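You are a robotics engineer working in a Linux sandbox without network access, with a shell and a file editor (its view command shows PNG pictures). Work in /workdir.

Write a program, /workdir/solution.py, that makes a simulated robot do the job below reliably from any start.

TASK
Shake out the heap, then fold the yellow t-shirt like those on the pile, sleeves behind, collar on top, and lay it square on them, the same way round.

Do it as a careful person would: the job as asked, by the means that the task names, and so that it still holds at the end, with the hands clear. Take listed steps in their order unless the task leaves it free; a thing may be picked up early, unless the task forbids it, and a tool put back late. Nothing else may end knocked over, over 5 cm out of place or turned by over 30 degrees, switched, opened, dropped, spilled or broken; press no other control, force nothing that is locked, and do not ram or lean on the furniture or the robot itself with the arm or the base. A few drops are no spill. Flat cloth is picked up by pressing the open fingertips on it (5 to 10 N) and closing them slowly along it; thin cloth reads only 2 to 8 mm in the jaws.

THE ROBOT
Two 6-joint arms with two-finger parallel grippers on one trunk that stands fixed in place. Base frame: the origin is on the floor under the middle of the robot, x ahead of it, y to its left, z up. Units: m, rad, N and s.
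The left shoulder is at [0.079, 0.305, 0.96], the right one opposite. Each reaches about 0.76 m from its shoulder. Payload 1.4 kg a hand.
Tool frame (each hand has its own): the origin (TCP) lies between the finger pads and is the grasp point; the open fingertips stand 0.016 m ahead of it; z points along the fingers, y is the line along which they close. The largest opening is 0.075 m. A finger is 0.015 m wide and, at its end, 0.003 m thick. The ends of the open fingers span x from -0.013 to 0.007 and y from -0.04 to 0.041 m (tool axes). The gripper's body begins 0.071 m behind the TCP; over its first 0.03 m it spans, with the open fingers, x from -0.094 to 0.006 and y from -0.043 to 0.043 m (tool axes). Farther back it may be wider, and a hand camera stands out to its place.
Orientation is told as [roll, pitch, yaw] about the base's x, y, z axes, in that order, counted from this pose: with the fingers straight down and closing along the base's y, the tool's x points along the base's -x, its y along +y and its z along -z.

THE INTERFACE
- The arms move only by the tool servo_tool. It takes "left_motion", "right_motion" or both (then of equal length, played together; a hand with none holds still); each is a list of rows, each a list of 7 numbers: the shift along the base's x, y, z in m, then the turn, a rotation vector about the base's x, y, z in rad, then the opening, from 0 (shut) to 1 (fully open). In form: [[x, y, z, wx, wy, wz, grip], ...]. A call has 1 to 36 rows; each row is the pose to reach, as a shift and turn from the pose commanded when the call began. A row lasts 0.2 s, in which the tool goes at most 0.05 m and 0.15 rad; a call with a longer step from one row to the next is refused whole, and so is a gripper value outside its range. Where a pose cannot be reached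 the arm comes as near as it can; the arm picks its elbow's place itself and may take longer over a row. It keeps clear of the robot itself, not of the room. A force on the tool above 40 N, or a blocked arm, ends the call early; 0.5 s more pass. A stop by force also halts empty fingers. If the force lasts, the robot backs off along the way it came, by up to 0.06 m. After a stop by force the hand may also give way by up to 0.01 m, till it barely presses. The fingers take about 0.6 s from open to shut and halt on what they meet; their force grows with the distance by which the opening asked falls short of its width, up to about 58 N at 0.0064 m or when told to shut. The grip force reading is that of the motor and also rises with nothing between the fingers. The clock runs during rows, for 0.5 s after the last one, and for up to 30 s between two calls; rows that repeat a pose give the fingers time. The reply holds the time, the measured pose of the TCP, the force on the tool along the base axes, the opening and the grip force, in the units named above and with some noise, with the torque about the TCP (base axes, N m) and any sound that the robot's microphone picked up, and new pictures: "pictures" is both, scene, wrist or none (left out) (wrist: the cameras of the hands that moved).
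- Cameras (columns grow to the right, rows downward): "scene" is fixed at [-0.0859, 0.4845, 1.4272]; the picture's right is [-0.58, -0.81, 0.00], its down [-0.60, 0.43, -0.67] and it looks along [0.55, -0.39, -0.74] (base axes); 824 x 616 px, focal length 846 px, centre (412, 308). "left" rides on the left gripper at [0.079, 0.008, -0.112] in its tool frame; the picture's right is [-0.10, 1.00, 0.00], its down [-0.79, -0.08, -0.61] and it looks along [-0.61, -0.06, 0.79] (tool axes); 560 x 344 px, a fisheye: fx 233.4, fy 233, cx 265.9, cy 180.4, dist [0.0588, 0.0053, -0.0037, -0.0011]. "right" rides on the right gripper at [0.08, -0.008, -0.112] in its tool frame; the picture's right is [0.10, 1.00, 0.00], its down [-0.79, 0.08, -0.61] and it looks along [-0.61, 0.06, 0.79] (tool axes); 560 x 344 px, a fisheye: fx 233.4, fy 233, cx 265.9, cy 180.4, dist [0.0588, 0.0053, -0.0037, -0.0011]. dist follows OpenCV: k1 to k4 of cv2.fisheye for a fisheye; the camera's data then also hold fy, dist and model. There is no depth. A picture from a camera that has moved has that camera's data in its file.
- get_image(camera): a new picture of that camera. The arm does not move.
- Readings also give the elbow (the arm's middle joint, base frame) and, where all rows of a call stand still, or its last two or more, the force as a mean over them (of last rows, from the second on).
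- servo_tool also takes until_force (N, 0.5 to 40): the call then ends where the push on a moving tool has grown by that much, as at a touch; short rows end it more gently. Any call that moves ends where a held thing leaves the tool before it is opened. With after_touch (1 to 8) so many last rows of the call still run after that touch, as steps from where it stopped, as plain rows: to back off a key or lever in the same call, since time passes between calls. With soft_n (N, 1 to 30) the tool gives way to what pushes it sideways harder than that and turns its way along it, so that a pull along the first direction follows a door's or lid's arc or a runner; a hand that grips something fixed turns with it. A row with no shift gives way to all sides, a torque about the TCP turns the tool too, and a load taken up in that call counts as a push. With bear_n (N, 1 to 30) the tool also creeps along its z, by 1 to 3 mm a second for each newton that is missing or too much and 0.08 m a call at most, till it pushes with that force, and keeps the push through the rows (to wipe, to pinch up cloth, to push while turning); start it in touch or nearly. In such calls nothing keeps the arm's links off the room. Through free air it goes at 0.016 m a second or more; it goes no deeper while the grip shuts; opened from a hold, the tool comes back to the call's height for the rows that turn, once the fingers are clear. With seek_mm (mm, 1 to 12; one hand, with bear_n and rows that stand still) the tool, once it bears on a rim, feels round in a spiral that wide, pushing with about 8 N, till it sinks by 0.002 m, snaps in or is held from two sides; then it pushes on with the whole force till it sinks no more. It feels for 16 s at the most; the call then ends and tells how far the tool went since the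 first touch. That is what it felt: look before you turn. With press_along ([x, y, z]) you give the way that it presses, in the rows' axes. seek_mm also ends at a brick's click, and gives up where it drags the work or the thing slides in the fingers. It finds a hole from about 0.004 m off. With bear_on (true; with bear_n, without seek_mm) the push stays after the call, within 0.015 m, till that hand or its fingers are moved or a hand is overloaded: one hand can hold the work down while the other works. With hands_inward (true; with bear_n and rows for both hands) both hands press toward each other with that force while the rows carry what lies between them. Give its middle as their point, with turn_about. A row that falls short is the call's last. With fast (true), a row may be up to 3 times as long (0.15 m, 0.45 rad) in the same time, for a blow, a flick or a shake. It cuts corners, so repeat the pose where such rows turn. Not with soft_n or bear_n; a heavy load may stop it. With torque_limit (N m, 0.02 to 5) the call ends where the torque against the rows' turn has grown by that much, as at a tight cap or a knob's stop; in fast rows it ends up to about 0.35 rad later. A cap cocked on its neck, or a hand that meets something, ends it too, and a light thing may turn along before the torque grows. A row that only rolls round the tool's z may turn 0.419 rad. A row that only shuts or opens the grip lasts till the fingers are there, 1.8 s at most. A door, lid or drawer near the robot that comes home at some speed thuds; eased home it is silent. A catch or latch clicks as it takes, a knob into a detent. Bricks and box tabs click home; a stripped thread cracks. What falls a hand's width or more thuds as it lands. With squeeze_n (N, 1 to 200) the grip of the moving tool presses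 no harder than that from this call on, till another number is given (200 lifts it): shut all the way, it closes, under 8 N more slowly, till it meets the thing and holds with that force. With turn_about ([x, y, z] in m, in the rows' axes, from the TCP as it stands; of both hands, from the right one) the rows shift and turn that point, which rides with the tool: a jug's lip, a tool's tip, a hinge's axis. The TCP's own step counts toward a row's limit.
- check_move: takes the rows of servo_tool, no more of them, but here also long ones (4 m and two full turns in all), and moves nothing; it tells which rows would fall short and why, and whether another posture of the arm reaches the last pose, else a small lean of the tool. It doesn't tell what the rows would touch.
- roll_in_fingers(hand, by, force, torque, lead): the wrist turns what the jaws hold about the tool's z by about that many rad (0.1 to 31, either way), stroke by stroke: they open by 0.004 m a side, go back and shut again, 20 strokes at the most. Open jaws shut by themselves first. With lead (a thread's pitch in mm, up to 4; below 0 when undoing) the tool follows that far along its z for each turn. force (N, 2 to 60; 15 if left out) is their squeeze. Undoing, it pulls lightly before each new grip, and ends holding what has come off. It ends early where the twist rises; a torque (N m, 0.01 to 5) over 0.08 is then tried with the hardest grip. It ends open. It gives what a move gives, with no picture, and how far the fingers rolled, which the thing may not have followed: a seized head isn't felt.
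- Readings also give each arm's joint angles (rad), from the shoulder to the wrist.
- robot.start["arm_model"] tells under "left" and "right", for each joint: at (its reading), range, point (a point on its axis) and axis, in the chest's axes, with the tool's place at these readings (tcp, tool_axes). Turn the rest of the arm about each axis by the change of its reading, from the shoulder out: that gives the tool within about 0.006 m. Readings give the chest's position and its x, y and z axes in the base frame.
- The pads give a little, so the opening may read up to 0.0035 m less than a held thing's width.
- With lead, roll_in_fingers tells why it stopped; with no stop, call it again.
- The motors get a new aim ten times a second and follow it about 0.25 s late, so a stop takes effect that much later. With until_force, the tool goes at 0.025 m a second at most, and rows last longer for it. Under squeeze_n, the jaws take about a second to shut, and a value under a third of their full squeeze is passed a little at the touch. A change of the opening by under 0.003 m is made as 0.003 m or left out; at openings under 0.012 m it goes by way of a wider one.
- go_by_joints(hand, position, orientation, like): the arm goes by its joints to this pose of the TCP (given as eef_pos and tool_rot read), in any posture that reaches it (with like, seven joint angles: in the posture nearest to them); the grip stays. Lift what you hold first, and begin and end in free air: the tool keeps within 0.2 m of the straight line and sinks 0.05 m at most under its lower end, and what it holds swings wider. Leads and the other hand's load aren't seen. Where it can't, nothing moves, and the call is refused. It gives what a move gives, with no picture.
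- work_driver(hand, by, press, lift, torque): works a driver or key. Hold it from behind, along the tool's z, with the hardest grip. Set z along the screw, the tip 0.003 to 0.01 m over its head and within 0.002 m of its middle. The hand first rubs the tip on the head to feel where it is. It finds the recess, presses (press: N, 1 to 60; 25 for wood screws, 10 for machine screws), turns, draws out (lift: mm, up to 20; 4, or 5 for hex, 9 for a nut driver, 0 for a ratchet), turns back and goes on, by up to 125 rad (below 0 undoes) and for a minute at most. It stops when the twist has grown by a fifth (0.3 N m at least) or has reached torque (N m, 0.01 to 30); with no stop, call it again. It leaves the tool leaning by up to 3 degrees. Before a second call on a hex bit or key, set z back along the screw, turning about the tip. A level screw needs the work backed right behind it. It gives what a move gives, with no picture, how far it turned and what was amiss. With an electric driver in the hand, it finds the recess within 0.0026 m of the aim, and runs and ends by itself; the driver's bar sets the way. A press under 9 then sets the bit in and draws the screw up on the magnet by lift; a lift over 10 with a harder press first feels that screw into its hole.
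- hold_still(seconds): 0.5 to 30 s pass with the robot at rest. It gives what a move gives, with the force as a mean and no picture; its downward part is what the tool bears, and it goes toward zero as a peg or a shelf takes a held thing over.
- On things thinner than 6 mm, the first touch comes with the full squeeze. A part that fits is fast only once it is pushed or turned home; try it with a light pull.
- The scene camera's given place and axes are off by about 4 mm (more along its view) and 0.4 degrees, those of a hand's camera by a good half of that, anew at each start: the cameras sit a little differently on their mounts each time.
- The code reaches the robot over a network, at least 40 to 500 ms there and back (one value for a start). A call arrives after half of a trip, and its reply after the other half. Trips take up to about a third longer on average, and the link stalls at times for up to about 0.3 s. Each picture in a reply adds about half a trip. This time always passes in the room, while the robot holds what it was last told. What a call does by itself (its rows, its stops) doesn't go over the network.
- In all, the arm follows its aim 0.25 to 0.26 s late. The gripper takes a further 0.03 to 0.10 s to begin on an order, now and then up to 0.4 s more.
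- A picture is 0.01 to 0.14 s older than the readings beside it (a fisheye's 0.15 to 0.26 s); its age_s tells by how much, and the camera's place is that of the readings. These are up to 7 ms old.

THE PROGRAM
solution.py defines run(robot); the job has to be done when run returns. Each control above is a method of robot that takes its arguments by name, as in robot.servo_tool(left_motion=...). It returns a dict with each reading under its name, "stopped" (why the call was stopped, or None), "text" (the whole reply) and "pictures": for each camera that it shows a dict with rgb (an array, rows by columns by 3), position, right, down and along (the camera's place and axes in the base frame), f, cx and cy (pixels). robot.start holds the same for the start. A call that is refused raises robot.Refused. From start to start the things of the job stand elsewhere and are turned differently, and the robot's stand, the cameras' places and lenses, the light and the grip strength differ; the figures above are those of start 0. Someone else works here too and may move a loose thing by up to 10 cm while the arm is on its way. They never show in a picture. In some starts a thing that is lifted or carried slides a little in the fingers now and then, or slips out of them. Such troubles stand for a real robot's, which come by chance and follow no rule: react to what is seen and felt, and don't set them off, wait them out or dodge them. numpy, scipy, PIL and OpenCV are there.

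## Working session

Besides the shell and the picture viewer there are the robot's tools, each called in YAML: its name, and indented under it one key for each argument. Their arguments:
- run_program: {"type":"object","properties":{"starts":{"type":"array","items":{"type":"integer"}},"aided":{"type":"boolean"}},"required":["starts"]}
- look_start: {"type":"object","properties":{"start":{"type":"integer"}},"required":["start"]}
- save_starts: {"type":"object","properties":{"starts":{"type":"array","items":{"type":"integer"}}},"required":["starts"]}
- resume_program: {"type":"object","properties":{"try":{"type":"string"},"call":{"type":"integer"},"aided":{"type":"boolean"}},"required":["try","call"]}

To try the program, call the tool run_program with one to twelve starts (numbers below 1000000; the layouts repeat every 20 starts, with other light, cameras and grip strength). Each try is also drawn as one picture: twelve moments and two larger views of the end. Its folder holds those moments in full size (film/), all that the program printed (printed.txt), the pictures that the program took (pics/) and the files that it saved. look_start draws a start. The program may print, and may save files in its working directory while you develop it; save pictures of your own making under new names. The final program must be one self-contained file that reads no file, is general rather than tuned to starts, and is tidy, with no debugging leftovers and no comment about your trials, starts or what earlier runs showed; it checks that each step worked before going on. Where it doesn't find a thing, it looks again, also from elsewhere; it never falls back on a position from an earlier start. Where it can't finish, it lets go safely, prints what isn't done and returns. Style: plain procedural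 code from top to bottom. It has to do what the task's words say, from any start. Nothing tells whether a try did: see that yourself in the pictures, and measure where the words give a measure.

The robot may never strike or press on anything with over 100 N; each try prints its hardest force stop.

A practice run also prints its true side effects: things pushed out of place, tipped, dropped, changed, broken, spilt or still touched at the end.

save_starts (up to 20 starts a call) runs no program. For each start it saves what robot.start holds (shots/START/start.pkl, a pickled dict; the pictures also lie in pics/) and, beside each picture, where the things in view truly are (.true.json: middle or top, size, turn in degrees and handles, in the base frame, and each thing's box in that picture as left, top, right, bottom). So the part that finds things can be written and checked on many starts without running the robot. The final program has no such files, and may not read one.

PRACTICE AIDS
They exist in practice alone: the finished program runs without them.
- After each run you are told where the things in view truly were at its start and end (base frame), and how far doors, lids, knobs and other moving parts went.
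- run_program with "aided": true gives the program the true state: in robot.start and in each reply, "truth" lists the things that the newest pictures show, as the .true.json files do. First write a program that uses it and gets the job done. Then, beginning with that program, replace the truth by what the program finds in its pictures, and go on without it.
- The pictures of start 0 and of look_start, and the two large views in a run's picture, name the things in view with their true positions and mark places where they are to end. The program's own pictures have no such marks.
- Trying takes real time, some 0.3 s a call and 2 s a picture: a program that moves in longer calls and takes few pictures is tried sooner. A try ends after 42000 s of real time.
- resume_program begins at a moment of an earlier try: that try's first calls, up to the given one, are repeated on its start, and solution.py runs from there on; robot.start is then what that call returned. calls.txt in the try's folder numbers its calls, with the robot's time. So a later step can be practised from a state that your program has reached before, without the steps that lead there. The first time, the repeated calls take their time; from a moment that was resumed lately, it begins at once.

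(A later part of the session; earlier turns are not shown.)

View /workdir/view/a.png

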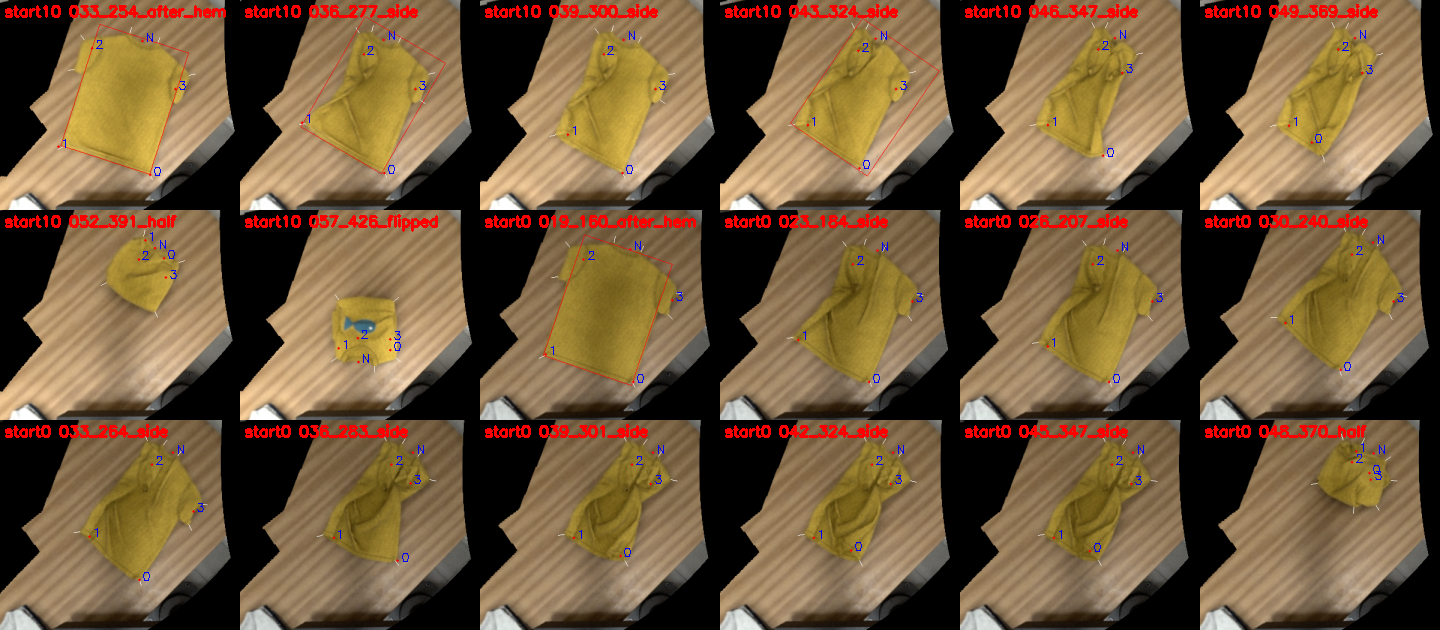

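```bash
cd /workdir; wc -l dev/m1* dev/m2* dev/m3* dev/m4* dev/devlog*; cat dev/m1*
```

```text
  348 dev/m1.py
  227 dev/m2.py
  154 dev/m3.py
  356 dev/m4.py
   17 dev/devlog.py
 1102 total
"""Shakes out the yellow t-shirt, folds it and lays it on the pile.

The shirt is lifted, shaken and laid out until it lies flat on its front. Both sides are folded
onto its back and the hem onto the shoulders. It is then turned over and drawn onto the pile.
"""
import itertools
import math
import pickle  #DEV
import time  #DEV

import cv2
import numpy as np
from scipy.optimize import least_squares
from scipy.spatial.transform import Rotation
np.set_printoptions(precision=3, suppress=True, linewidth=200)  #DEV

# The robot
HANDS = ("left", "right")
BASE = {"left": np.array([0.06, 0.3, 0.96]), "right": np.array([0.06, -0.3, 0.96])}
LOW = np.array([-2.5, -1.5, 0.06, -1.51, -1.5, -2.03])
HIGH = np.array([2.5, 2.03, 3.03, 1.51, 1.5, 2.03])
UP = np.array([0.0, 0.0, 1.0])
DOWN = np.diag([-1.0, 1.0, -1.0])
TOOL = np.array([0.044, 0.0, 0.1663])
WIDEST = 0.075
BEAM = (np.array([-0.166, -0.435, 0.8]), np.array([0.166, 0.435, 0.86]))
SHELL = np.array([[x, side * y, z, radius] for side in (1, -1) for x, y, z, radius in (
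    (0.005, 0.02, 0.01, 0.002), (0.004, 0.03, -0.043, 0.005), (-0.039, 0.018, -0.034, 0.015), (0.091, 0, -0.119, 0.01),
    (-0.004, 0.035, -0.065, 0.01), (-0.076, 0.025, -0.067, 0.023), (-0.049, 0, -0.144, 0.026))])
TIPS = np.array([[0.007, 0, 0.016], [-0.013, 0, 0.016]])
HULL = np.array([[x, y, -0.071] for x in (-0.094, 0.006) for y in (-0.055, 0, 0.055)]
                + [[x, y, -0.035] for x in (-0.045, 0.007) for y in (-0.05, 0, 0.05)]
                + [[x, y, z] for x in (0.062, 0.1) for y in (-0.022, 0.022) for z in (-0.095, -0.13)])
FINGER = np.array([[0.008, -0.001, 0.018], [0.008, 0.005, 0.018], [-0.014, -0.001, 0.018], [-0.014, 0.005, 0.018],
                   [0.008, -0.001, -0.065], [0.008, 0.03, -0.045], [0.008, 0.03, -0.065], [-0.07, -0.001, -0.05],
                   [-0.07, 0.03, -0.05]])
PALM = np.array([[x, y, z] for x in (0.008, -0.02, -0.09) for y in (-0.046, 0.046) for z in (-0.06, -0.085)])
LOOKOUT = np.array([-0.12, -0.04, 1.02, 1.38, -0.07, -1.88])
LEANS = sorted(itertools.product(np.arange(-2, 2, 0.08), repeat=2), key=np.linalg.norm)[:1400]

# The table and the shirts
TABLE_Z = 0.74
WALL = (np.array([0.7071, -0.7071]), 0.575)
PILE_Z = 0.782
SHIRT_WIDTH, SHIRT_LENGTH = 0.31, 0.425
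FOLDED_WIDTH, FOLDED_LENGTH = 0.189, 0.229
PRINT_OFFSET = 0.035

# The map of the table as seen from above
CELL = 0.002
CORNER = np.array([-0.25, -0.25])
GRID = np.stack(np.meshgrid(np.arange(-0.25, 0.95, CELL), np.arange(-0.25, 1.1, CELL)), -1)

S = {}


class Trouble(Exception):
    """A step did not work."""


def log(*a):  #DEV
    with open("log.txt", "a") as f:  #DEV
        print(*a, file=f)  #DEV
#DEV
#DEV
# ---------------------------------------------------------------- geometry

def rot(v):
    return cv2.Rodrigues(np.asarray(v, float))[0]


def rotvec(R):
    return Rotation.from_matrix(R).as_rotvec()


def norm(v):
    return np.linalg.norm(v, axis=-1)


def unit(v):
    return np.asarray(v, float) / (norm(v) + 1e-12)


def wrap(a):
    return (a + np.pi) % (2 * np.pi) - np.pi


def at(xy, z):
    return np.array([xy[0], xy[1], z])


def heading(a):
    return np.stack([np.cos(a), np.sin(a)], -1)


def bearing(v):
    return math.atan2(v[1], v[0])


def left_of(v):
    return np.stack([-v[..., 1], v[..., 0]], -1)


def local(points, frame):
    """A frame is an origin and a direction; gives how far the points lie to its left and along it."""
    return (points - frame[0]) @ np.array([left_of(frame[1]), frame[1]]).T


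def world(points, frame):
    return frame[0] + np.asarray(points) @ np.array([left_of(frame[1]), frame[1]])


def off_pile(points, pile):
    """How far the points lie outside of the pile's edges."""
    return norm(np.maximum(np.abs(local(points, pile)) - [FOLDED_WIDTH / 2, FOLDED_LENGTH / 2], 0))


# ---------------------------------------------------------------- the arms

def forward(hand, q):
    out = at(heading(q[0]), 0)
    a = q[1] + q[2] + q[3]
    upper, fore, last, across = (math.sin(b) * out + math.cos(b) * UP
                                 for b in (q[1], q[1] + q[2] - 0.24, a, a + np.pi / 2))
    wrist = BASE[hand] + 0.02 * out + 0.264 * upper + 0.2522 * fore + 0.074 * last
    R = np.column_stack([across, np.cross(UP, out), last]) @ rot([-q[4], 0, 0]) @ rot([0, 0, q[5]])
    return wrist + R @ TOOL, R


def inverse(hand, p, R):
    """The joint angles for a pose, whatever their ranges."""
    w = p - R @ TOOL - BASE[hand]
    az = bearing(w)
    out, side = at(heading(az), 0), at(heading(az + np.pi / 2), 0)
    a = math.atan2(R[:, 2] @ out, R[2, 2])
    if a < -0.6:
        a += 2 * np.pi
    across = math.cos(a) * out - math.sin(a) * UP
    r, h = w @ out - 0.02 - 0.074 * math.sin(a), w[2] - 0.074 * math.cos(a)
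    c = min(1, max(-1, (r * r + h * h - 0.264 ** 2 - 0.2522 ** 2) / (2 * 0.264 * 0.2522)))
    bend = math.acos(c)
    first = math.atan2(r, h) - math.atan2(0.2522 * math.sin(bend), 0.264 + 0.2522 * c)
    return np.array([az, first, bend + 0.24, a - first - bend - 0.24, math.asin(min(1, max(-1, R[:, 2] @ side))),
                     math.atan2(-(across @ R[:, 1]), across @ R[:, 0])])


def azimuth(hand, p):
    return bearing(p[:2] - BASE[hand][:2])


def posed(yaw, lean):
    """The tool turned by yaw, its fingers leaning toward the level vector lean by its length."""
    return rot([lean[1], -lean[0], 0]) @ rot(yaw * UP) @ DOWN


def split(R):
    """The yaw and the lean of an orientation."""
    lean = unit(R[:2, 2]) * math.acos(np.clip(-R[2, 2], -1, 1))
    return bearing((rot([-lean[1], lean[0], 0]) @ R @ DOWN)[:, 0]), lean


def room(p, R):
    """How far the gripper stays from the beam, the shoulders and the wall."""
    x, y, z = balls = (p + SHELL[:, :3] @ R.T).T
    to_beam = norm(np.maximum(np.maximum(BEAM[0] - balls.T, balls.T - BEAM[1]), 0))
    to_shoulder = norm(np.column_stack([x, np.abs(y), np.maximum(z - 0.02, 0.96)]) - BASE["left"]) - 0.065
    return (np.min([to_beam, to_shoulder, WALL[1] - WALL[0] @ [x, y]], 0) - SHELL[:, 3]).min()


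def allowed(hand, p, R, floor=TABLE_Z, slack=0.0):
    """Whether the arm reaches the pose with the gripper clear of the table, the wall and the robot."""
    q = inverse(hand, p, R)
    return (q[2] > 0.4 + 14 * slack and np.all(q > LOW + slack) and np.all(q < HIGH - slack)
            and p[2] + (HULL @ R[2]).min() > floor + 0.012 and room(p, R) > 0.008 + 0.7 * slack)


def clearance(poses):
    """About how much room is left between the two arms."""
    parts = []
    for hand, (p, R) in poses.items():
        q = inverse(hand, p, R)
        elbow = BASE[hand] + at((0.02 + 0.264 * math.sin(q[1])) * heading(q[0]), 0.264 * math.cos(q[1]))
        joints = [BASE[hand], elbow, p - R @ TOOL, p + R @ [-0.044, 0, -0.09]]
        links = np.vstack([np.linspace(a, b, 10) for a, b in zip(joints, joints[1:])])
        parts.append((np.vstack([links, p + HULL @ R.T]), np.r_[[0.035] * len(links), [0] * len(HULL)]))
    (a, thick_a), (b, thick_b) = parts
    return (norm(a[:, None] - b) - thick_a[:, None] - thick_b).min()


def pose_at(hand, p, yaw, lean=(0, 0), slack=0.01):
    """A pose at p, or else just above it, with the yaw and the lean nearest to those wished."""
    az = azimuth(hand, p)
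    yaw = az + np.clip(wrap(yaw - az), -1.8, 1.8)
    for rise in np.arange(0, 0.1, 0.015):
        for extra in LEANS:
            R = posed(yaw, np.add(lean, extra))
            if allowed(hand, p + rise * UP, R, slack=slack):
                return p + rise * UP, R
    raise Trouble("a place is out of reach")


def turned_yaw(hand, p, turn):
    """The yaw at p for a hand that turns by so much on its way there, as far as its wrist allows."""
    here, R = measured(hand)
    roll = wrap(split(R)[0] - azimuth(hand, here)) + turn + azimuth(hand, here) - azimuth(hand, p)
    return azimuth(hand, p) + np.clip(roll, -1.8, 1.8)


def lifted(hand, pose, rise):
    return pose_at(hand, pose[0] + rise * UP, *split(pose[1]))


def stance(hand, spot, way, opening, z, lean=(0, 0), roll=0.0):
    """The pose with one fingertip on the spot and the other one behind it, as nearly along way as can be.

    The finger behind stands a little lower, so that it scoops the cloth toward the other one.
    """
    best = None
    az = azimuth(hand, spot)
    for off, flip in itertools.product(np.arange(-1.4, 1.41, 0.1), (0, np.pi)):
        axis = heading(bearing(way) + off)
        yaw = az + wrap(bearing(axis) + np.pi / 2 + flip - az)
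        wish = heading(yaw) @ lean
        for tilt in sorted(np.arange(-0.8, 0.81, 0.05), key=lambda t: abs(t - wish)):
            cost = abs(off) + 0.6 * abs(tilt - wish) + 0.15 * abs(yaw - az - roll)
            if best and cost >= best[0]:
                break
            R = rot(0.04 * np.cross(at(axis, 0), UP)) @ posed(yaw, tilt * heading(yaw))
            tips = TIPS @ R.T
            lowest = np.average(tips, 0, np.exp(-(tips[:, 2] - tips[:, 2].min()) / 0.004))
            p = at(spot - opening / 2 * axis - lowest[:2], z - tips[:, 2].min())
            if (allowed(hand, p, R, slack=0.02) and allowed(hand, p + 0.04 * UP, R)
                    and allowed(hand, p + 0.02 * R[:, 2], R, floor=0, slack=0.01)
                    and allowed(hand, p + 0.02 * R[:, 2] + at(opening / 2 * axis, 0), R, floor=0, slack=0.01)):
                best = (cost, p, R, axis)
                break
    return best and best[1:]


def measured(hand):
    reply = S["reply"]
    return np.array(reply[hand + "_eef_pos"]), Rotation.from_euler("xyz", reply[hand + "_tool_rot"]).as_matrix() @ DOWN


def fingertips(hand):
    p, R = measured(hand)
    return p + 0.016 * R[:, 2]


def holds(hand):
    return S["grip"][hand] == 0 and 0.0012 < S["reply"][hand + "_opening"] < 0.035


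def play(paths, rest=0, **options):
    """paths: hand -> rows of place, orientation and grip. So many rows of rest follow."""
    count = max(map(len, paths.values())) + rest
    paths = {h: [(*S["origin"][h], None)] + rows + rows[-1:] * (count - len(rows)) for h, rows in paths.items()}
    for i in range(0, count, 36):
        motions = {}
        for h, rows in paths.items():
            p0, R0, _ = rows[i]
            motions[h + "_motion"] = [[*map(float, p - p0), *map(float, rotvec(R @ R0.T)), float(g)]
                                      for p, R, g in rows[i + 1:i + 37]]
            S["grip"][h] = motions[h + "_motion"][-1][-1]
        t0 = time.time()  #DEV
        try:
            S["reply"] = S["robot"].servo_tool(**motions, **options)
        except S["robot"].Refused as refusal:
            raise Trouble(f"a move was refused: {refusal}")
        for h, rows in paths.items():  #DEV
            r, m, (p, R, g) = S["reply"], measured(h), rows[i + 1:i + 37][-1]  #DEV
            log("  t=%.1f (%.0fs)" % (r["t"], time.time() - t0), h, "to", p, "y%.1f" % split(R)[0], np.round(split(R)[1], 1), "err", m[0] - p, rotvec(m[1] @ R.T), "F", r[h + "_force"], "open", r[h + "_opening"], r["stopped"] or "", [v for k, v in r.items() if k.startswith(h + " hand")] or "", r.get("sound", ""))  #DEV
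        if "bear_n" in options: log("   TEXT", S["reply"]["text"].split("t: ")[0][:400].replace("\n", " "), [k for k in S["reply"] if not k.startswith(("left_", "right_", "chest"))])  #DEV
        for h, rows in paths.items():
            S["origin"][h] = measured(h)
            if "bear_n" in options and not S["reply"]["stopped"]:
                # Friction holds a pressing hand off its command, and the next move counts from that command.
                p, R, _ = rows[-1]
                S["origin"][h] = (p + (measured(h)[0] - p) @ R[:, 2] * R[:, 2], R)
        if S["reply"]["stopped"]:
            raise Trouble(f"a move was stopped: {S['reply']['stopped']}")


def line(a, b, grip, step=0.04, least=1):
    turn = rotvec(b[1] @ a[1].T)
    n = max(least, math.ceil(norm(b[0] - a[0]) / step), math.ceil(norm(turn) / 0.13))
    return [(a[0] + (b[0] - a[0]) * k / n, rot(turn * k / n) @ a[1], grip) for k in range(1, n + 1)]


def into_rows(paths, grip, step):
    """Cuts finely drawn paths of equal length into the rows of a move."""
    costs = [[max(norm(b[0] - a[0]) / step, norm(rotvec(b[1] @ a[1].T)) / 0.14, 1e-6) for a, b in zip(path, path[1:])]
             for path in paths.values()]
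    clock = np.concatenate([[0], np.cumsum(np.max(costs, 0))])
    marks = np.interp(np.linspace(0, clock[-1], math.ceil(clock[-1]) + 1)[1:], clock, np.arange(len(clock)))
    rows = {h: [] for h in paths}
    for (h, path), mark in itertools.product(paths.items(), marks):
        i = min(int(mark), len(path) - 2)
        (p, R), (p1, R1) = path[i:i + 2]
        rows[h].append((p + (p1 - p) * (mark - i), rot(rotvec(R1 @ R.T) * (mark - i)) @ R, grip))
    return rows


def swing(hand, goal, grip):
    """Rows that take an empty hand to the goal by its joints."""
    start = S["origin"][hand]
    joints = np.linspace(inverse(hand, *start), inverse(hand, *goal), 25)[1:-1]
    return into_rows({hand: [start] + [forward(hand, q) for q in joints] + [goal]}, grip, 0.047)[hand]


def carry_path(hand, points, R_end, counts):
    """Poses through the points that lean outward as far as the arm needs."""
    p0, R0 = S["origin"][hand]
    (yaw0, lean0), (yaw1, lean1) = split(R0), split(R_end)
    yaw0 = azimuth(hand, p0) + wrap(yaw0 - azimuth(hand, p0))
    yaw1 = azimuth(hand, points[-1]) + wrap(yaw1 - azimuth(hand, points[-1]))
    legs = [np.linspace(a, b, n + 1)[1:] for a, b, n in zip([p0] + points, points, counts)]
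    places = np.vstack([p0] + legs)
    outward = np.array([azimuth(hand, p) for p in places])
    yaws = np.clip(np.linspace(yaw0, yaw1, len(places)), outward - 1.9, outward + 1.9)
    leans = np.linspace(lean0, lean1, len(places))
    needs = [0]
    for p, yaw, lean, out in zip(places[1:], yaws[1:], leans[1:], heading(outward[1:])):
        fitting = (e + 0.03 * (e > 0) for e in np.arange(0, 2.1, 0.04) if allowed(hand, p, posed(yaw, lean + e * out)))
        needs.append(next(fitting, needs[-1]))
    gone = np.concatenate([[0], np.cumsum(norm(np.diff(places, axis=0)))])
    path = [(p0, R0)]
    for p, yaw, lean, out, need, s in list(zip(places, yaws, leans, heading(outward), needs, gone))[1:]:
        early = min(np.max(needs - 3 * np.abs(gone - s)), 6 * s, 6 * (gone[-1] - s))
        R = posed(yaw, lean + max(early, need) * out)
        path.append((p, R if allowed(hand, p, R) else posed(yaw, lean + need * out)))
    return path


def move_held(rows, **options):
    play(rows, **options)
    if not all(map(holds, rows)):
        raise Trouble("the shirt slipped out of the fingers")


def carry(plans, step=0.047):
    """plans: hand -> (places on the way, last pose). The hands pass their places together."""
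    points = {h: [*via, end[0]] for h, (via, end) in plans.items()}
    legs = np.max([norm(np.diff([measured(h)[0]] + points[h], axis=0)) for h in plans], 0)
    counts = np.maximum(np.ceil(legs / 0.012).astype(int), 2)
    move_held(into_rows({h: carry_path(h, points[h], end[1], counts) for h, (_, end) in plans.items()}, 0, step))
```

```bash
cd /workdir; cat dev/m2* dev/devlog*
```

```text
# ---------------------------------------------------------------- seeing

def cells(xy):
    return (np.asarray(xy) - CORNER) / CELL


def disc(radius):
    size = 2 * round(radius / CELL) + 1
    return cv2.getStructuringElement(cv2.MORPH_ELLIPSE, (size, size))


def grown(mask, radius):
    return cv2.dilate(mask.astype(np.uint8), disc(radius)) > 0


def sample(image, points):
    where = cells(points).astype(np.float32)
    return cv2.remap(image.astype(np.float32), where[..., 0], where[..., 1], cv2.INTER_LINEAR)


def project(cam, points, widest=1.08):
    x, y, z = np.moveaxis((points - cam["position"]) @ cam["axes"], -1, 0)
    r = np.hypot(x, y) + 1e-9
    a = np.arctan2(r, z)
    bent = np.where(a < widest, a * np.polyval([*cam["dist"][::-1], 1], a * a), 50) / r
    return np.stack([cam["cx"] + cam["f"] * bent * x, cam["cy"] + cam["fy"] * bent * y], -1)


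def picture(hand, tag=""):
    """A new picture from the hand's camera, with the gripper blacked out."""
    reply = S["robot"].get_image(camera=hand)
    keep(hand, tag, reply)  #DEV
    cam = dict(reply["pictures"][hand])
    p, R = measured(hand)
    cam.update(rgb=np.maximum(cam["rgb"], 1), position=np.array(cam["position"]), tcp=p,
               axes=np.column_stack([cam["right"], cam["down"], cam["along"]]))
    finger = FINGER + [0, S["reply"][hand + "_opening"] / 2, 0]
    for part in (finger, finger * [1, -1, 1], PALM):
        cv2.fillConvexPoly(cam["rgb"], cv2.convexHull(np.int32(project(cam, p + part @ R.T, 3))), (0, 0, 0))
    return cam


def from_above(cam, z, turn=(0, 0, 0)):
    """The picture as a map, if all lay at the height z and the hand were off by turn (camera axes)."""
    points = (np.dstack([GRID, np.full(GRID.shape[:2], z)]) - cam["tcp"]) @ rot(cam["axes"] @ turn) + cam["tcp"]
    pixels = project(cam, points).astype(np.float32)
    top = cv2.remap(cam["rgb"], pixels[..., 0], pixels[..., 1], cv2.INTER_LINEAR)
    return top * ~grown(top.max(-1) == 0, CELL)[..., None]


def colours(top):
    """Masks of the yellow cloth, the bare wood, the blue print and pale things."""
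    rgb = cv2.GaussianBlur(top.astype(np.float32), (0, 0), 0.8) + 4
    red, green = np.log(rgb[..., 0] / rgb[..., 1]), np.log(rgb[..., 1] / rgb[..., 2])
    score = green - 2 * red
    lit = (rgb.max(-1) > 28) & (top.max(-1) > 0)
    warm = lit & (red > 0.14) & (green > 0.18) & (score < 0.15)
    cast, warmth = -0.15, 0.7
    if warm.sum() > 500:
        cast, warmth = np.clip(np.median(score[warm]), -0.35, 0.05), np.median((red + green)[warm])
    sure = lit & (score > cast + 0.45) & (green > 0.6)
    margin = np.clip(0.36 * (np.median(score[sure]) - cast), 0.22, 0.45) if sure.sum() > 100 else 0.35
    yellow = lit & (score > cast + margin) & (green > 0.42) & (red > -0.1)
    blue = lit & (red < -0.2) & (green < 0.25) & (rgb[..., 1] > 50)
    pale = lit & ~blue & (red + green < warmth - 0.33) & (rgb[..., 1] > 70)
    return dict(yellow=yellow, blue=blue, pale=pale, wood=lit & ~yellow & ~pale & (red > 0.14) & (green > 0.18))


def largest(mask):
    """The outline of the mask's largest patch, and the patch with its holes filled."""
    mask = cv2.morphologyEx(mask.astype(np.uint8), cv2.MORPH_OPEN, disc(0.003))
    found = cv2.findContours(mask, cv2.RETR_EXTERNAL, cv2.CHAIN_APPROX_NONE)[0]
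    if not found:
        return np.zeros((0, 2)), mask > 0
    best = max(found, key=cv2.contourArea)
    return best[:, 0] * CELL + CORNER, cv2.drawContours(np.zeros_like(mask), [best], -1, 1, -1) > 0


def read_view(cams, z):
    """A map from pictures of the lookout posture, with the shirt's patch and outline."""
    turn = np.linalg.solve(S["weight"], S["evidence"])
    top = from_above(cams[0], z, turn)
    for cam in cams[1:]:
        top = np.where(top.any(-1, keepdims=True), top, from_above(cam, z, turn))
    view = dict(colours(top), cam=cams[0], z=z, turn=turn, unseen=~top.any(-1))
    view["top"] = top  #DEV
    patch = largest(view["yellow"])[1]
    view["outline"], view["patch"] = largest(view["yellow"] | (view["blue"] & grown(patch, 0.02)))
    return view


def shift_of(view, cam, xy, reach):
    """How far the cloth round xy lies in a close picture from where the view has it, and how well the two agree."""
    close = colours(from_above(cam, view["z"]))
    steps = np.arange(-0.11, 0.111, CELL)
    wider = np.arange(-0.11 - reach, 0.111 + reach, CELL)
    window, area = (np.stack(np.meshgrid(s, s), -1) for s in (steps, wider))
    votes = sample(close["yellow"] | close["blue"], xy + window) - sample(close["wood"], xy + window)
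    votes *= np.exp(-0.5 * (norm(window) / 0.05) ** 2).astype(np.float32)
    fit = cv2.matchTemplate(2 * sample(view["patch"], xy + area) - 1, votes, cv2.TM_CCORR)
    shifts = window[0, 0] - area[:fit.shape[0], :fit.shape[1]]
    best = np.unravel_index(np.argmax(fit - 200 * (norm(shifts) / reach) ** 2), fit.shape)
    return shifts[best], fit[best] / (np.abs(votes).sum() + 1)


def learn(view, xy, shift, doubt):
    """Refines the estimate of how far the hand is really turned in the lookout posture."""
    cam, point = view["cam"], at(xy, view["z"])
    ray = point - cam["position"]
    moves = np.cross(cam["axes"].T, point - cam["tcp"])
    J = (moves - np.outer(moves[:, 2] / ray[2], ray))[:, :2].T
    S["weight"] = S["weight"] + J.T @ J / doubt ** 2
    S["evidence"] = S["evidence"] + J.T @ (shift + J @ view["turn"]) / doubt ** 2


def share(mask, frame, across, along):
    """The part of a rectangle in the frame that the mask covers."""
    return sample(mask, world(np.stack(np.meshgrid(np.linspace(*across, 40), np.linspace(*along, 40)), -1), frame)).mean()


def find_tips(view):
    """The corners and ends of the cloth, sharpest first: place, the way into the cloth, and bluntness."""
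    outline, kernel = view["outline"], disc(0.035).astype(np.float32)
    blunt = sample(cv2.filter2D(view["patch"].astype(np.float32), -1, kernel / kernel.sum()), outline[None])[0]
    cloth = GRID[view["patch"]]
    tips = []
    for i in np.argsort(blunt):
        near = norm(outline - outline[i]) < 0.025
        if (blunt[i] < 0.42 or not tips) and blunt[i] <= blunt[near].min() and all(norm(outline[i] - t[0]) > 0.02 for t in tips):
            tips.append((outline[i], unit(cloth[norm(cloth - outline[i]) < 0.05].mean(0) - outline[i]), blunt[i]))
    return tips


def find_hem(view, tips):
    """The frame on the middle of the hem that points into the shirt, and the hem's width; or None."""
    best, patch = None, view["patch"]
    for (right, _, blunt_right), (left, _, blunt_left) in itertools.permutations(tips, 2):
        half = norm(left - right) / 2
        if not 0.115 < half < 0.175:
            continue
        frame = ((left + right) / 2, -left_of(unit(left - right)))
        middle = (0.03 - half, half - 0.03)
        body = share(patch, frame, middle, (0.025, 0.13)) - share(patch, frame, (-half, half), (-0.06, -0.02))
        straight = share(patch, frame, middle, (0.003, 0.015)) - share(patch, frame, middle, (-0.015, -0.003))
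        beside = max(share(patch, frame, (s * (half + 0.025), s * (half + 0.06)), (-0.03, 0.12)) for s in (1, -1))
        score = body + 0.3 * straight - 0.6 * beside - 3 * abs(2 * half - SHIRT_WIDTH) - max(blunt_left, blunt_right)
        if body > 0.5: log("   hem?", right, left, "score %.2f body %.2f straight %.2f beside %.2f width %.3f" % (score, body, straight, beside, 2 * half))  #DEV
        if body > 0.85 and score > (best[0] if best else 0.66):
            best = (score, frame, 2 * half)
    return best and best[1:]


def square_up(view, frame, sides):
    """Fits the frame to the hem and to the given sides of the shirt."""
    for window in (0.04, 0.025, 0.015):
        u, w = local(view["outline"], frame).T
        rows, gaps = [[1, 0, 0], [0, 1, 0], [0, 0, 0.5]], [0, 0, 0]
        for i in np.flatnonzero((np.abs(u) < 0.08 + 0.02 * len(sides)) & (np.abs(w) < window)):
            rows.append([0, 1, -u[i]])
            gaps.append(w[i])
        for side in sides:
            for i in np.flatnonzero((np.abs(u - side * SHIRT_WIDTH / 2) < window) & (w > 0.03) & (w < 0.21)):
                rows.append([1, 0, w[i]])
                gaps.append(u[i] - side * SHIRT_WIDTH / 2)
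        across, along, turn = np.linalg.lstsq(np.array(rows), np.array(gaps), rcond=None)[0]
        frame = (world([across, along], frame), heading(bearing(frame[1]) + turn))
    return frame


def outermost(view, frame, side, along):
    """The point of the outline that lies farthest out on one side, within a stretch of the frame."""
    u, w = local(view["outline"], frame).T
    inside = (w > along[0]) & (w < along[1])
    if not inside.any():
        raise Trouble("the shirt is not where it lay")
    far = np.max(side * u[inside])
    return np.array([side * far, np.median(w[inside & (side * u > far - 0.005)])])


def ends_at(view, frame, across):
    """Where the cloth begins and ends along the frame, on a line parallel to it."""
    u, w = local(view["outline"], frame).T
    w = w[np.abs(u - across) < 0.008]
    if not len(w):
        raise Trouble("the shirt is not where it lay")
    return w.min(), w.max()


def print_of(view, cloth):
    """The middle and the area of the blue print that lies on the given cloth."""
    count, labels, stats, middles = cv2.connectedComponentsWithStats(view["blue"].astype(np.uint8))
    for i in 1 + np.argsort(-stats[1:, cv2.CC_STAT_AREA])[:6]:
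        blob = labels == i
        if cloth[grown(blob, 0.016) & ~grown(blob, 0.008)].mean() > 0.6:
            return middles[i] * CELL + CORNER, stats[i, cv2.CC_STAT_AREA] * CELL ** 2
    return None, 0.0


def fit_folded(votes, guesses, reach):
    """The frame, near one of the guesses, of the folded shirt's rectangle that takes in the most votes."""
    steps = np.arange(-0.13 - reach, 0.13 + reach, CELL)
    window = np.stack(np.meshgrid(steps, steps), -1)
    size = tuple(2 * round(s / 2 / CELL) + 1 for s in (FOLDED_WIDTH, FOLDED_LENGTH))
    best = None
    for guess in guesses:
        score = cv2.GaussianBlur(cv2.blur(sample(votes, world(window, guess)), size), (0, 0), 3)
        score -= 0.01 * (norm(window) / reach) ** 2 + (norm(window) > reach)
        i = np.unravel_index(score.argmax(), score.shape)
        if best is None or score[i] > best[0]:
            best = (score[i], (world(window[i], guess), guess[1]))
    return best


def find_folded(view, colour):
    """The frame on the middle of a folded shirt of that colour that points to its collar; or None."""
    spot, area = print_of(view, view[colour])
    if area < 0.001:
        return None
    votes = (view[colour] | view["blue"]) * 1.0 - view["wood"]
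    ways = heading(np.radians(np.arange(0, 360, 6)))
    _, frame = fit_folded(votes, [(spot + PRINT_OFFSET * way, way) for way in ways], 0.02)
    ways = heading(bearing(frame[1]) + np.radians(np.arange(-6, 6.1, 0.5)))
    score, frame = fit_folded(votes, [(frame[0], way) for way in ways], 0.03)
    log("FOLDED", colour, frame, "score %.2f print" % score, local(spot, frame), area)  #DEV
    return frame if score > 0.6 else None


def keep(hand, tag, r):  #DEV
    for t in r.get("truth") or []:  #DEV
        if t["name"].startswith("yellow"): S["truth"] = t  #DEV
        if "white" in t["name"]: S["true pile"] = t  #DEV
    S["n"] = S.get("n", 0) + 1  #DEV
    r = {**S["reply"], **r}  #DEV
    d = dict(hand=hand, cam=r["pictures"][hand], truth=r.get("truth"), tag=tag, t=r["t"], eps=np.linalg.solve(S["weight"], S["evidence"]), weight=S["weight"], evidence=S["evidence"], pile=S.get("true pile"), frame=S.get("frame"))  #DEV
    if hand != "scene": d.update(pose=measured(hand), q=r[hand + "_joint angles"], opening=r[hand + "_opening"])  #DEV
    pickle.dump(d, open("shot_%03d_%03d_%s_%s.pkl" % (S["n"], int(r["t"]), hand, tag), "wb"))  #DEV
    t = S.get("truth", {})  #DEV
    if tag not in ("hover", "shut"): log("SNAP", S["n"], tag, hand, t.get("own_corners"), t.get("neck"), t.get("lies_open"), t.get("top_z"))  #DEV
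#DEV
#DEV
def snap(hand, tag):  #DEV
    keep(hand, tag, S["robot"].get_image(camera=hand))  #DEV
#DEV
#DEV
```

```bash
cd /workdir; cat dev/m3*
```

```text
# ---------------------------------------------------------------- looking and handling

def parking():
    return {"right": swing("right", pose_at("right", np.array([0.38, -0.23, 0.98]), 0.3), 0.1)}


def look(spin, tag=""):
    """A picture from the left arm's lookout posture, turned by spin, with the right arm out of the way."""
    play({"left": swing("left", forward("left", LOOKOUT + [spin, 0, 0, 0, 0, 0]), 0.1), **parking()}, rest=2)
    return picture("left", tag)


def spin_for(xy):
    return float(np.clip(azimuth("left", xy) + 0.25, 0, 2.1))


def overview(tag, z=TABLE_Z + 0.004, spin=0.0):
    """A map with the whole shirt on it, from as many sides as that takes."""
    cams = []
    for extra in (0, 0.4, -0.35, 0.9, 1.6):
        cams.append(look(min(spin + extra, 2.3), tag if not cams else "more"))
        view = read_view(cams, z)
        found = view["patch"].sum() * CELL ** 2 > 0.01
        if found and (len(cams) > 2 or not (grown(view["patch"], 0.006) & view["unseen"]).any()):
            return view
    raise Trouble("the shirt is not to be seen")


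def ground(xy):
    return PILE_Z if S["pile"] and off_pile(xy, S["pile"]) < 0.01 else TABLE_Z


def pinch(view, grasps, opening=0.04, bite=0.022, lean=0.0, rolls=None, doubt=0.01):
    """grasps: hand -> (a point on the cloth's edge, the way into the cloth). Gives each hand's correction of the view."""
    grip = opening / WIDEST
    middle = np.mean([edge for edge, _ in grasps.values()], 0)
    shifts = {h: np.zeros(2) for h in grasps}

    def stance_of(h):
        edge, way = grasps[h]
        spot = edge + shifts[h] + bite * way
        found = stance(h, spot, way, opening, ground(spot), lean * unit(middle - edge), rolls[h] if rolls else 0)
        if not found:
            raise Trouble("the shirt's edge is out of reach")
        return found

    rows = {}
    for h in grasps:
        pose = stance_of(h)[:2]
        high = lifted(h, pose, 0.11)
        rows[h] = swing(h, high, grip) + line(high, lifted(h, pose, 0.06), grip, 0.03)
        log("PINCH", h, grasps[h], split(pose[1]))  #DEV
    play(rows, rest=1)
    for h, (edge, _) in grasps.items():
        shifts[h], agreement = shift_of(view, picture(h, "hover"), edge, 0.08)
        log("shift", h, shifts[h], "agree %.2f" % agreement)  #DEV
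        if norm(shifts[h]) > 0.025:
            play({h: line(measured(h), lifted(h, stance_of(h)[:2], 0.06), grip, 0.02)}, rest=1)
            shifts[h], agreement = shift_of(view, picture(h, "hover"), edge, 0.08)
            log("shift again", h, shifts[h], "agree %.2f" % agreement)  #DEV
        if agreement < 0.5:
            raise Trouble("the shirt is not where it lay")
        learn(view, edge, shifts[h], doubt if h == "left" else 2 * doubt)
    log("eps", np.linalg.solve(S["weight"], S["evidence"]))  #DEV
    empty = list(grasps)
    for press in (5, 7, 9):
        stances = {h: stance_of(h) for h in empty}
        play({h: line(measured(h), (p - 0.008 * R[:, 2], R), grip, 0.025, least=3) for h, (p, R, _) in stances.items()})
        play({h: [(p + 0.004 * R[:, 2] + at(axis, 0) * opening / 2 * slid, R, grip * (1 - shut))
                  for slid, shut in ((0, 0), (0, 0), (0, 0), (0.5, 0.25), (0.75, 0.5), (1, 0.75), (1, 1))]
              for h, (p, R, axis) in stances.items()}, bear_n=press)
        empty = [h for h in empty if not holds(h)]
        if not empty:
            return shifts
        log("EMPTY", empty)  #DEV
        for h in empty: snap(h, "empty")  #DEV
        play({h: line(S["origin"][h], lifted(h, measured(h), 0.04), grip, least=3) for h in empty})
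        bite += 0.008
    raise Trouble("the fingers got no hold on the shirt")


def release(hands, away=(0, 0), opening=0.035):
    rows, grip = {}, opening / WIDEST
    for h in hands:
        p, R = S["origin"][h]
        out = pose_at(h, p - (0.025 + 0.04 * norm(R[:2, 2])) * R[:, 2] + at(away, 0), *split(R))
        rows[h] = [(p + k * 0.001 * UP, R, grip) for k in (1, 2, 3)]
        rows[h] += line(rows[h][-1], out, grip, 0.02) + line(out, lifted(h, out, 0.08), grip)
    play(rows)


def let_go():
    """Puts down what the hands still hold and takes them up from the table."""
    for _ in range(3):
        try:
            high = [h for h in HANDS if holds(h) and fingertips(h)[2] > ground(fingertips(h)[:2]) + 0.08]
            plans = {}
            for h in high:
                p, R = measured(h)
                xy = [max(p[0], 0.26), p[1]] if p[1] < 0.5 else p[:2]
                plans[h] = ([], pose_at(h, at(xy, ground(xy) + 0.05), split(R)[0]))
            if plans:
                carry(plans)
            busy = [h for h in HANDS if S["grip"][h] == 0 or fingertips(h)[2] < TABLE_Z + 0.09]
            if busy:
                release(busy)
            return
        except Trouble as trouble:
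            print("While letting go:", trouble)
    play({h: [(*S["origin"][h], 0.5)] * 3 for h in HANDS})


def lay(tops, ends):
    """Lifts the shirt to the tops, shakes it there and draws it out over the table to the ends."""
    hands = list(tops)

    def yaw_for(h, places):
        if len(hands) == 1:
            return 0.0
        now = measured("left")[0] - measured("right")[0]
        return turned_yaw(h, places[h], wrap(bearing(places["left"] - places["right"]) - bearing(now)))

    drag = np.mean([ends[h] - tops[h][:2] for h in hands], 0)
    high = {h: pose_at(h, tops[h], yaw_for(h, tops)) for h in hands}
    low = {h: pose_at(h, at(ends[h], TABLE_Z + 0.028), yaw_for(h, ends), -0.5 * unit(drag)) for h in hands}
    carry({h: ([measured(h)[0] + 0.1 * UP], high[h]) for h in hands})
    jerk = at(0.06 * unit(drag), -0.1)
    move_held({h: [(p + k * jerk, R, 0) for k in (1, 1, 0, 0, 1, 1, 0, 0, 0)] for h, (p, R) in high.items()}, fast=True)
    snap("scene", "hang")  #DEV
    carry({h: ([at(tops[h], TABLE_Z + 0.028 + 0.9 * norm(drag))], low[h]) for h in hands})
    return unit(drag)


def both(middle, across, span):
    """Places for the two hands, span apart on a line in the direction across."""
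    reach = np.zeros(len(middle))
    reach[:2] = span / 2 * heading(across)
    return {"left": middle + reach, "right": middle - reach}


def turn_over(hands, move, rise=0.8, height=0.016, lean=0.6, step=0.03):
    """Carries the held edge in an arc by move and ends at that height over where it lay."""
    plans, way = {}, unit(move)
    for h in hands:
        R, tip = measured(h)[1], fingertips(h)
        yaw, tilt = split(R)
        kept = tilt - (tilt @ way) * way if len(hands) > 1 else np.zeros(2)
        R_end = pose_at(h, tip + at(move, height + 0.016), yaw, kept - lean * way)[1]
        points = [tip + at((1 - math.cos(a)) / 2 * move, rise * norm(move) / 2 * math.sin(a) + height * a / np.pi)
                  - 0.016 * unit(R[:, 2] + (R_end - R)[:, 2] * a / np.pi) for a in np.linspace(0, np.pi, 7)[1:]]
        plans[h] = (points[:-1], pose_at(h, points[-1], yaw, split(R_end)[1]))
    carry(plans, step)
```

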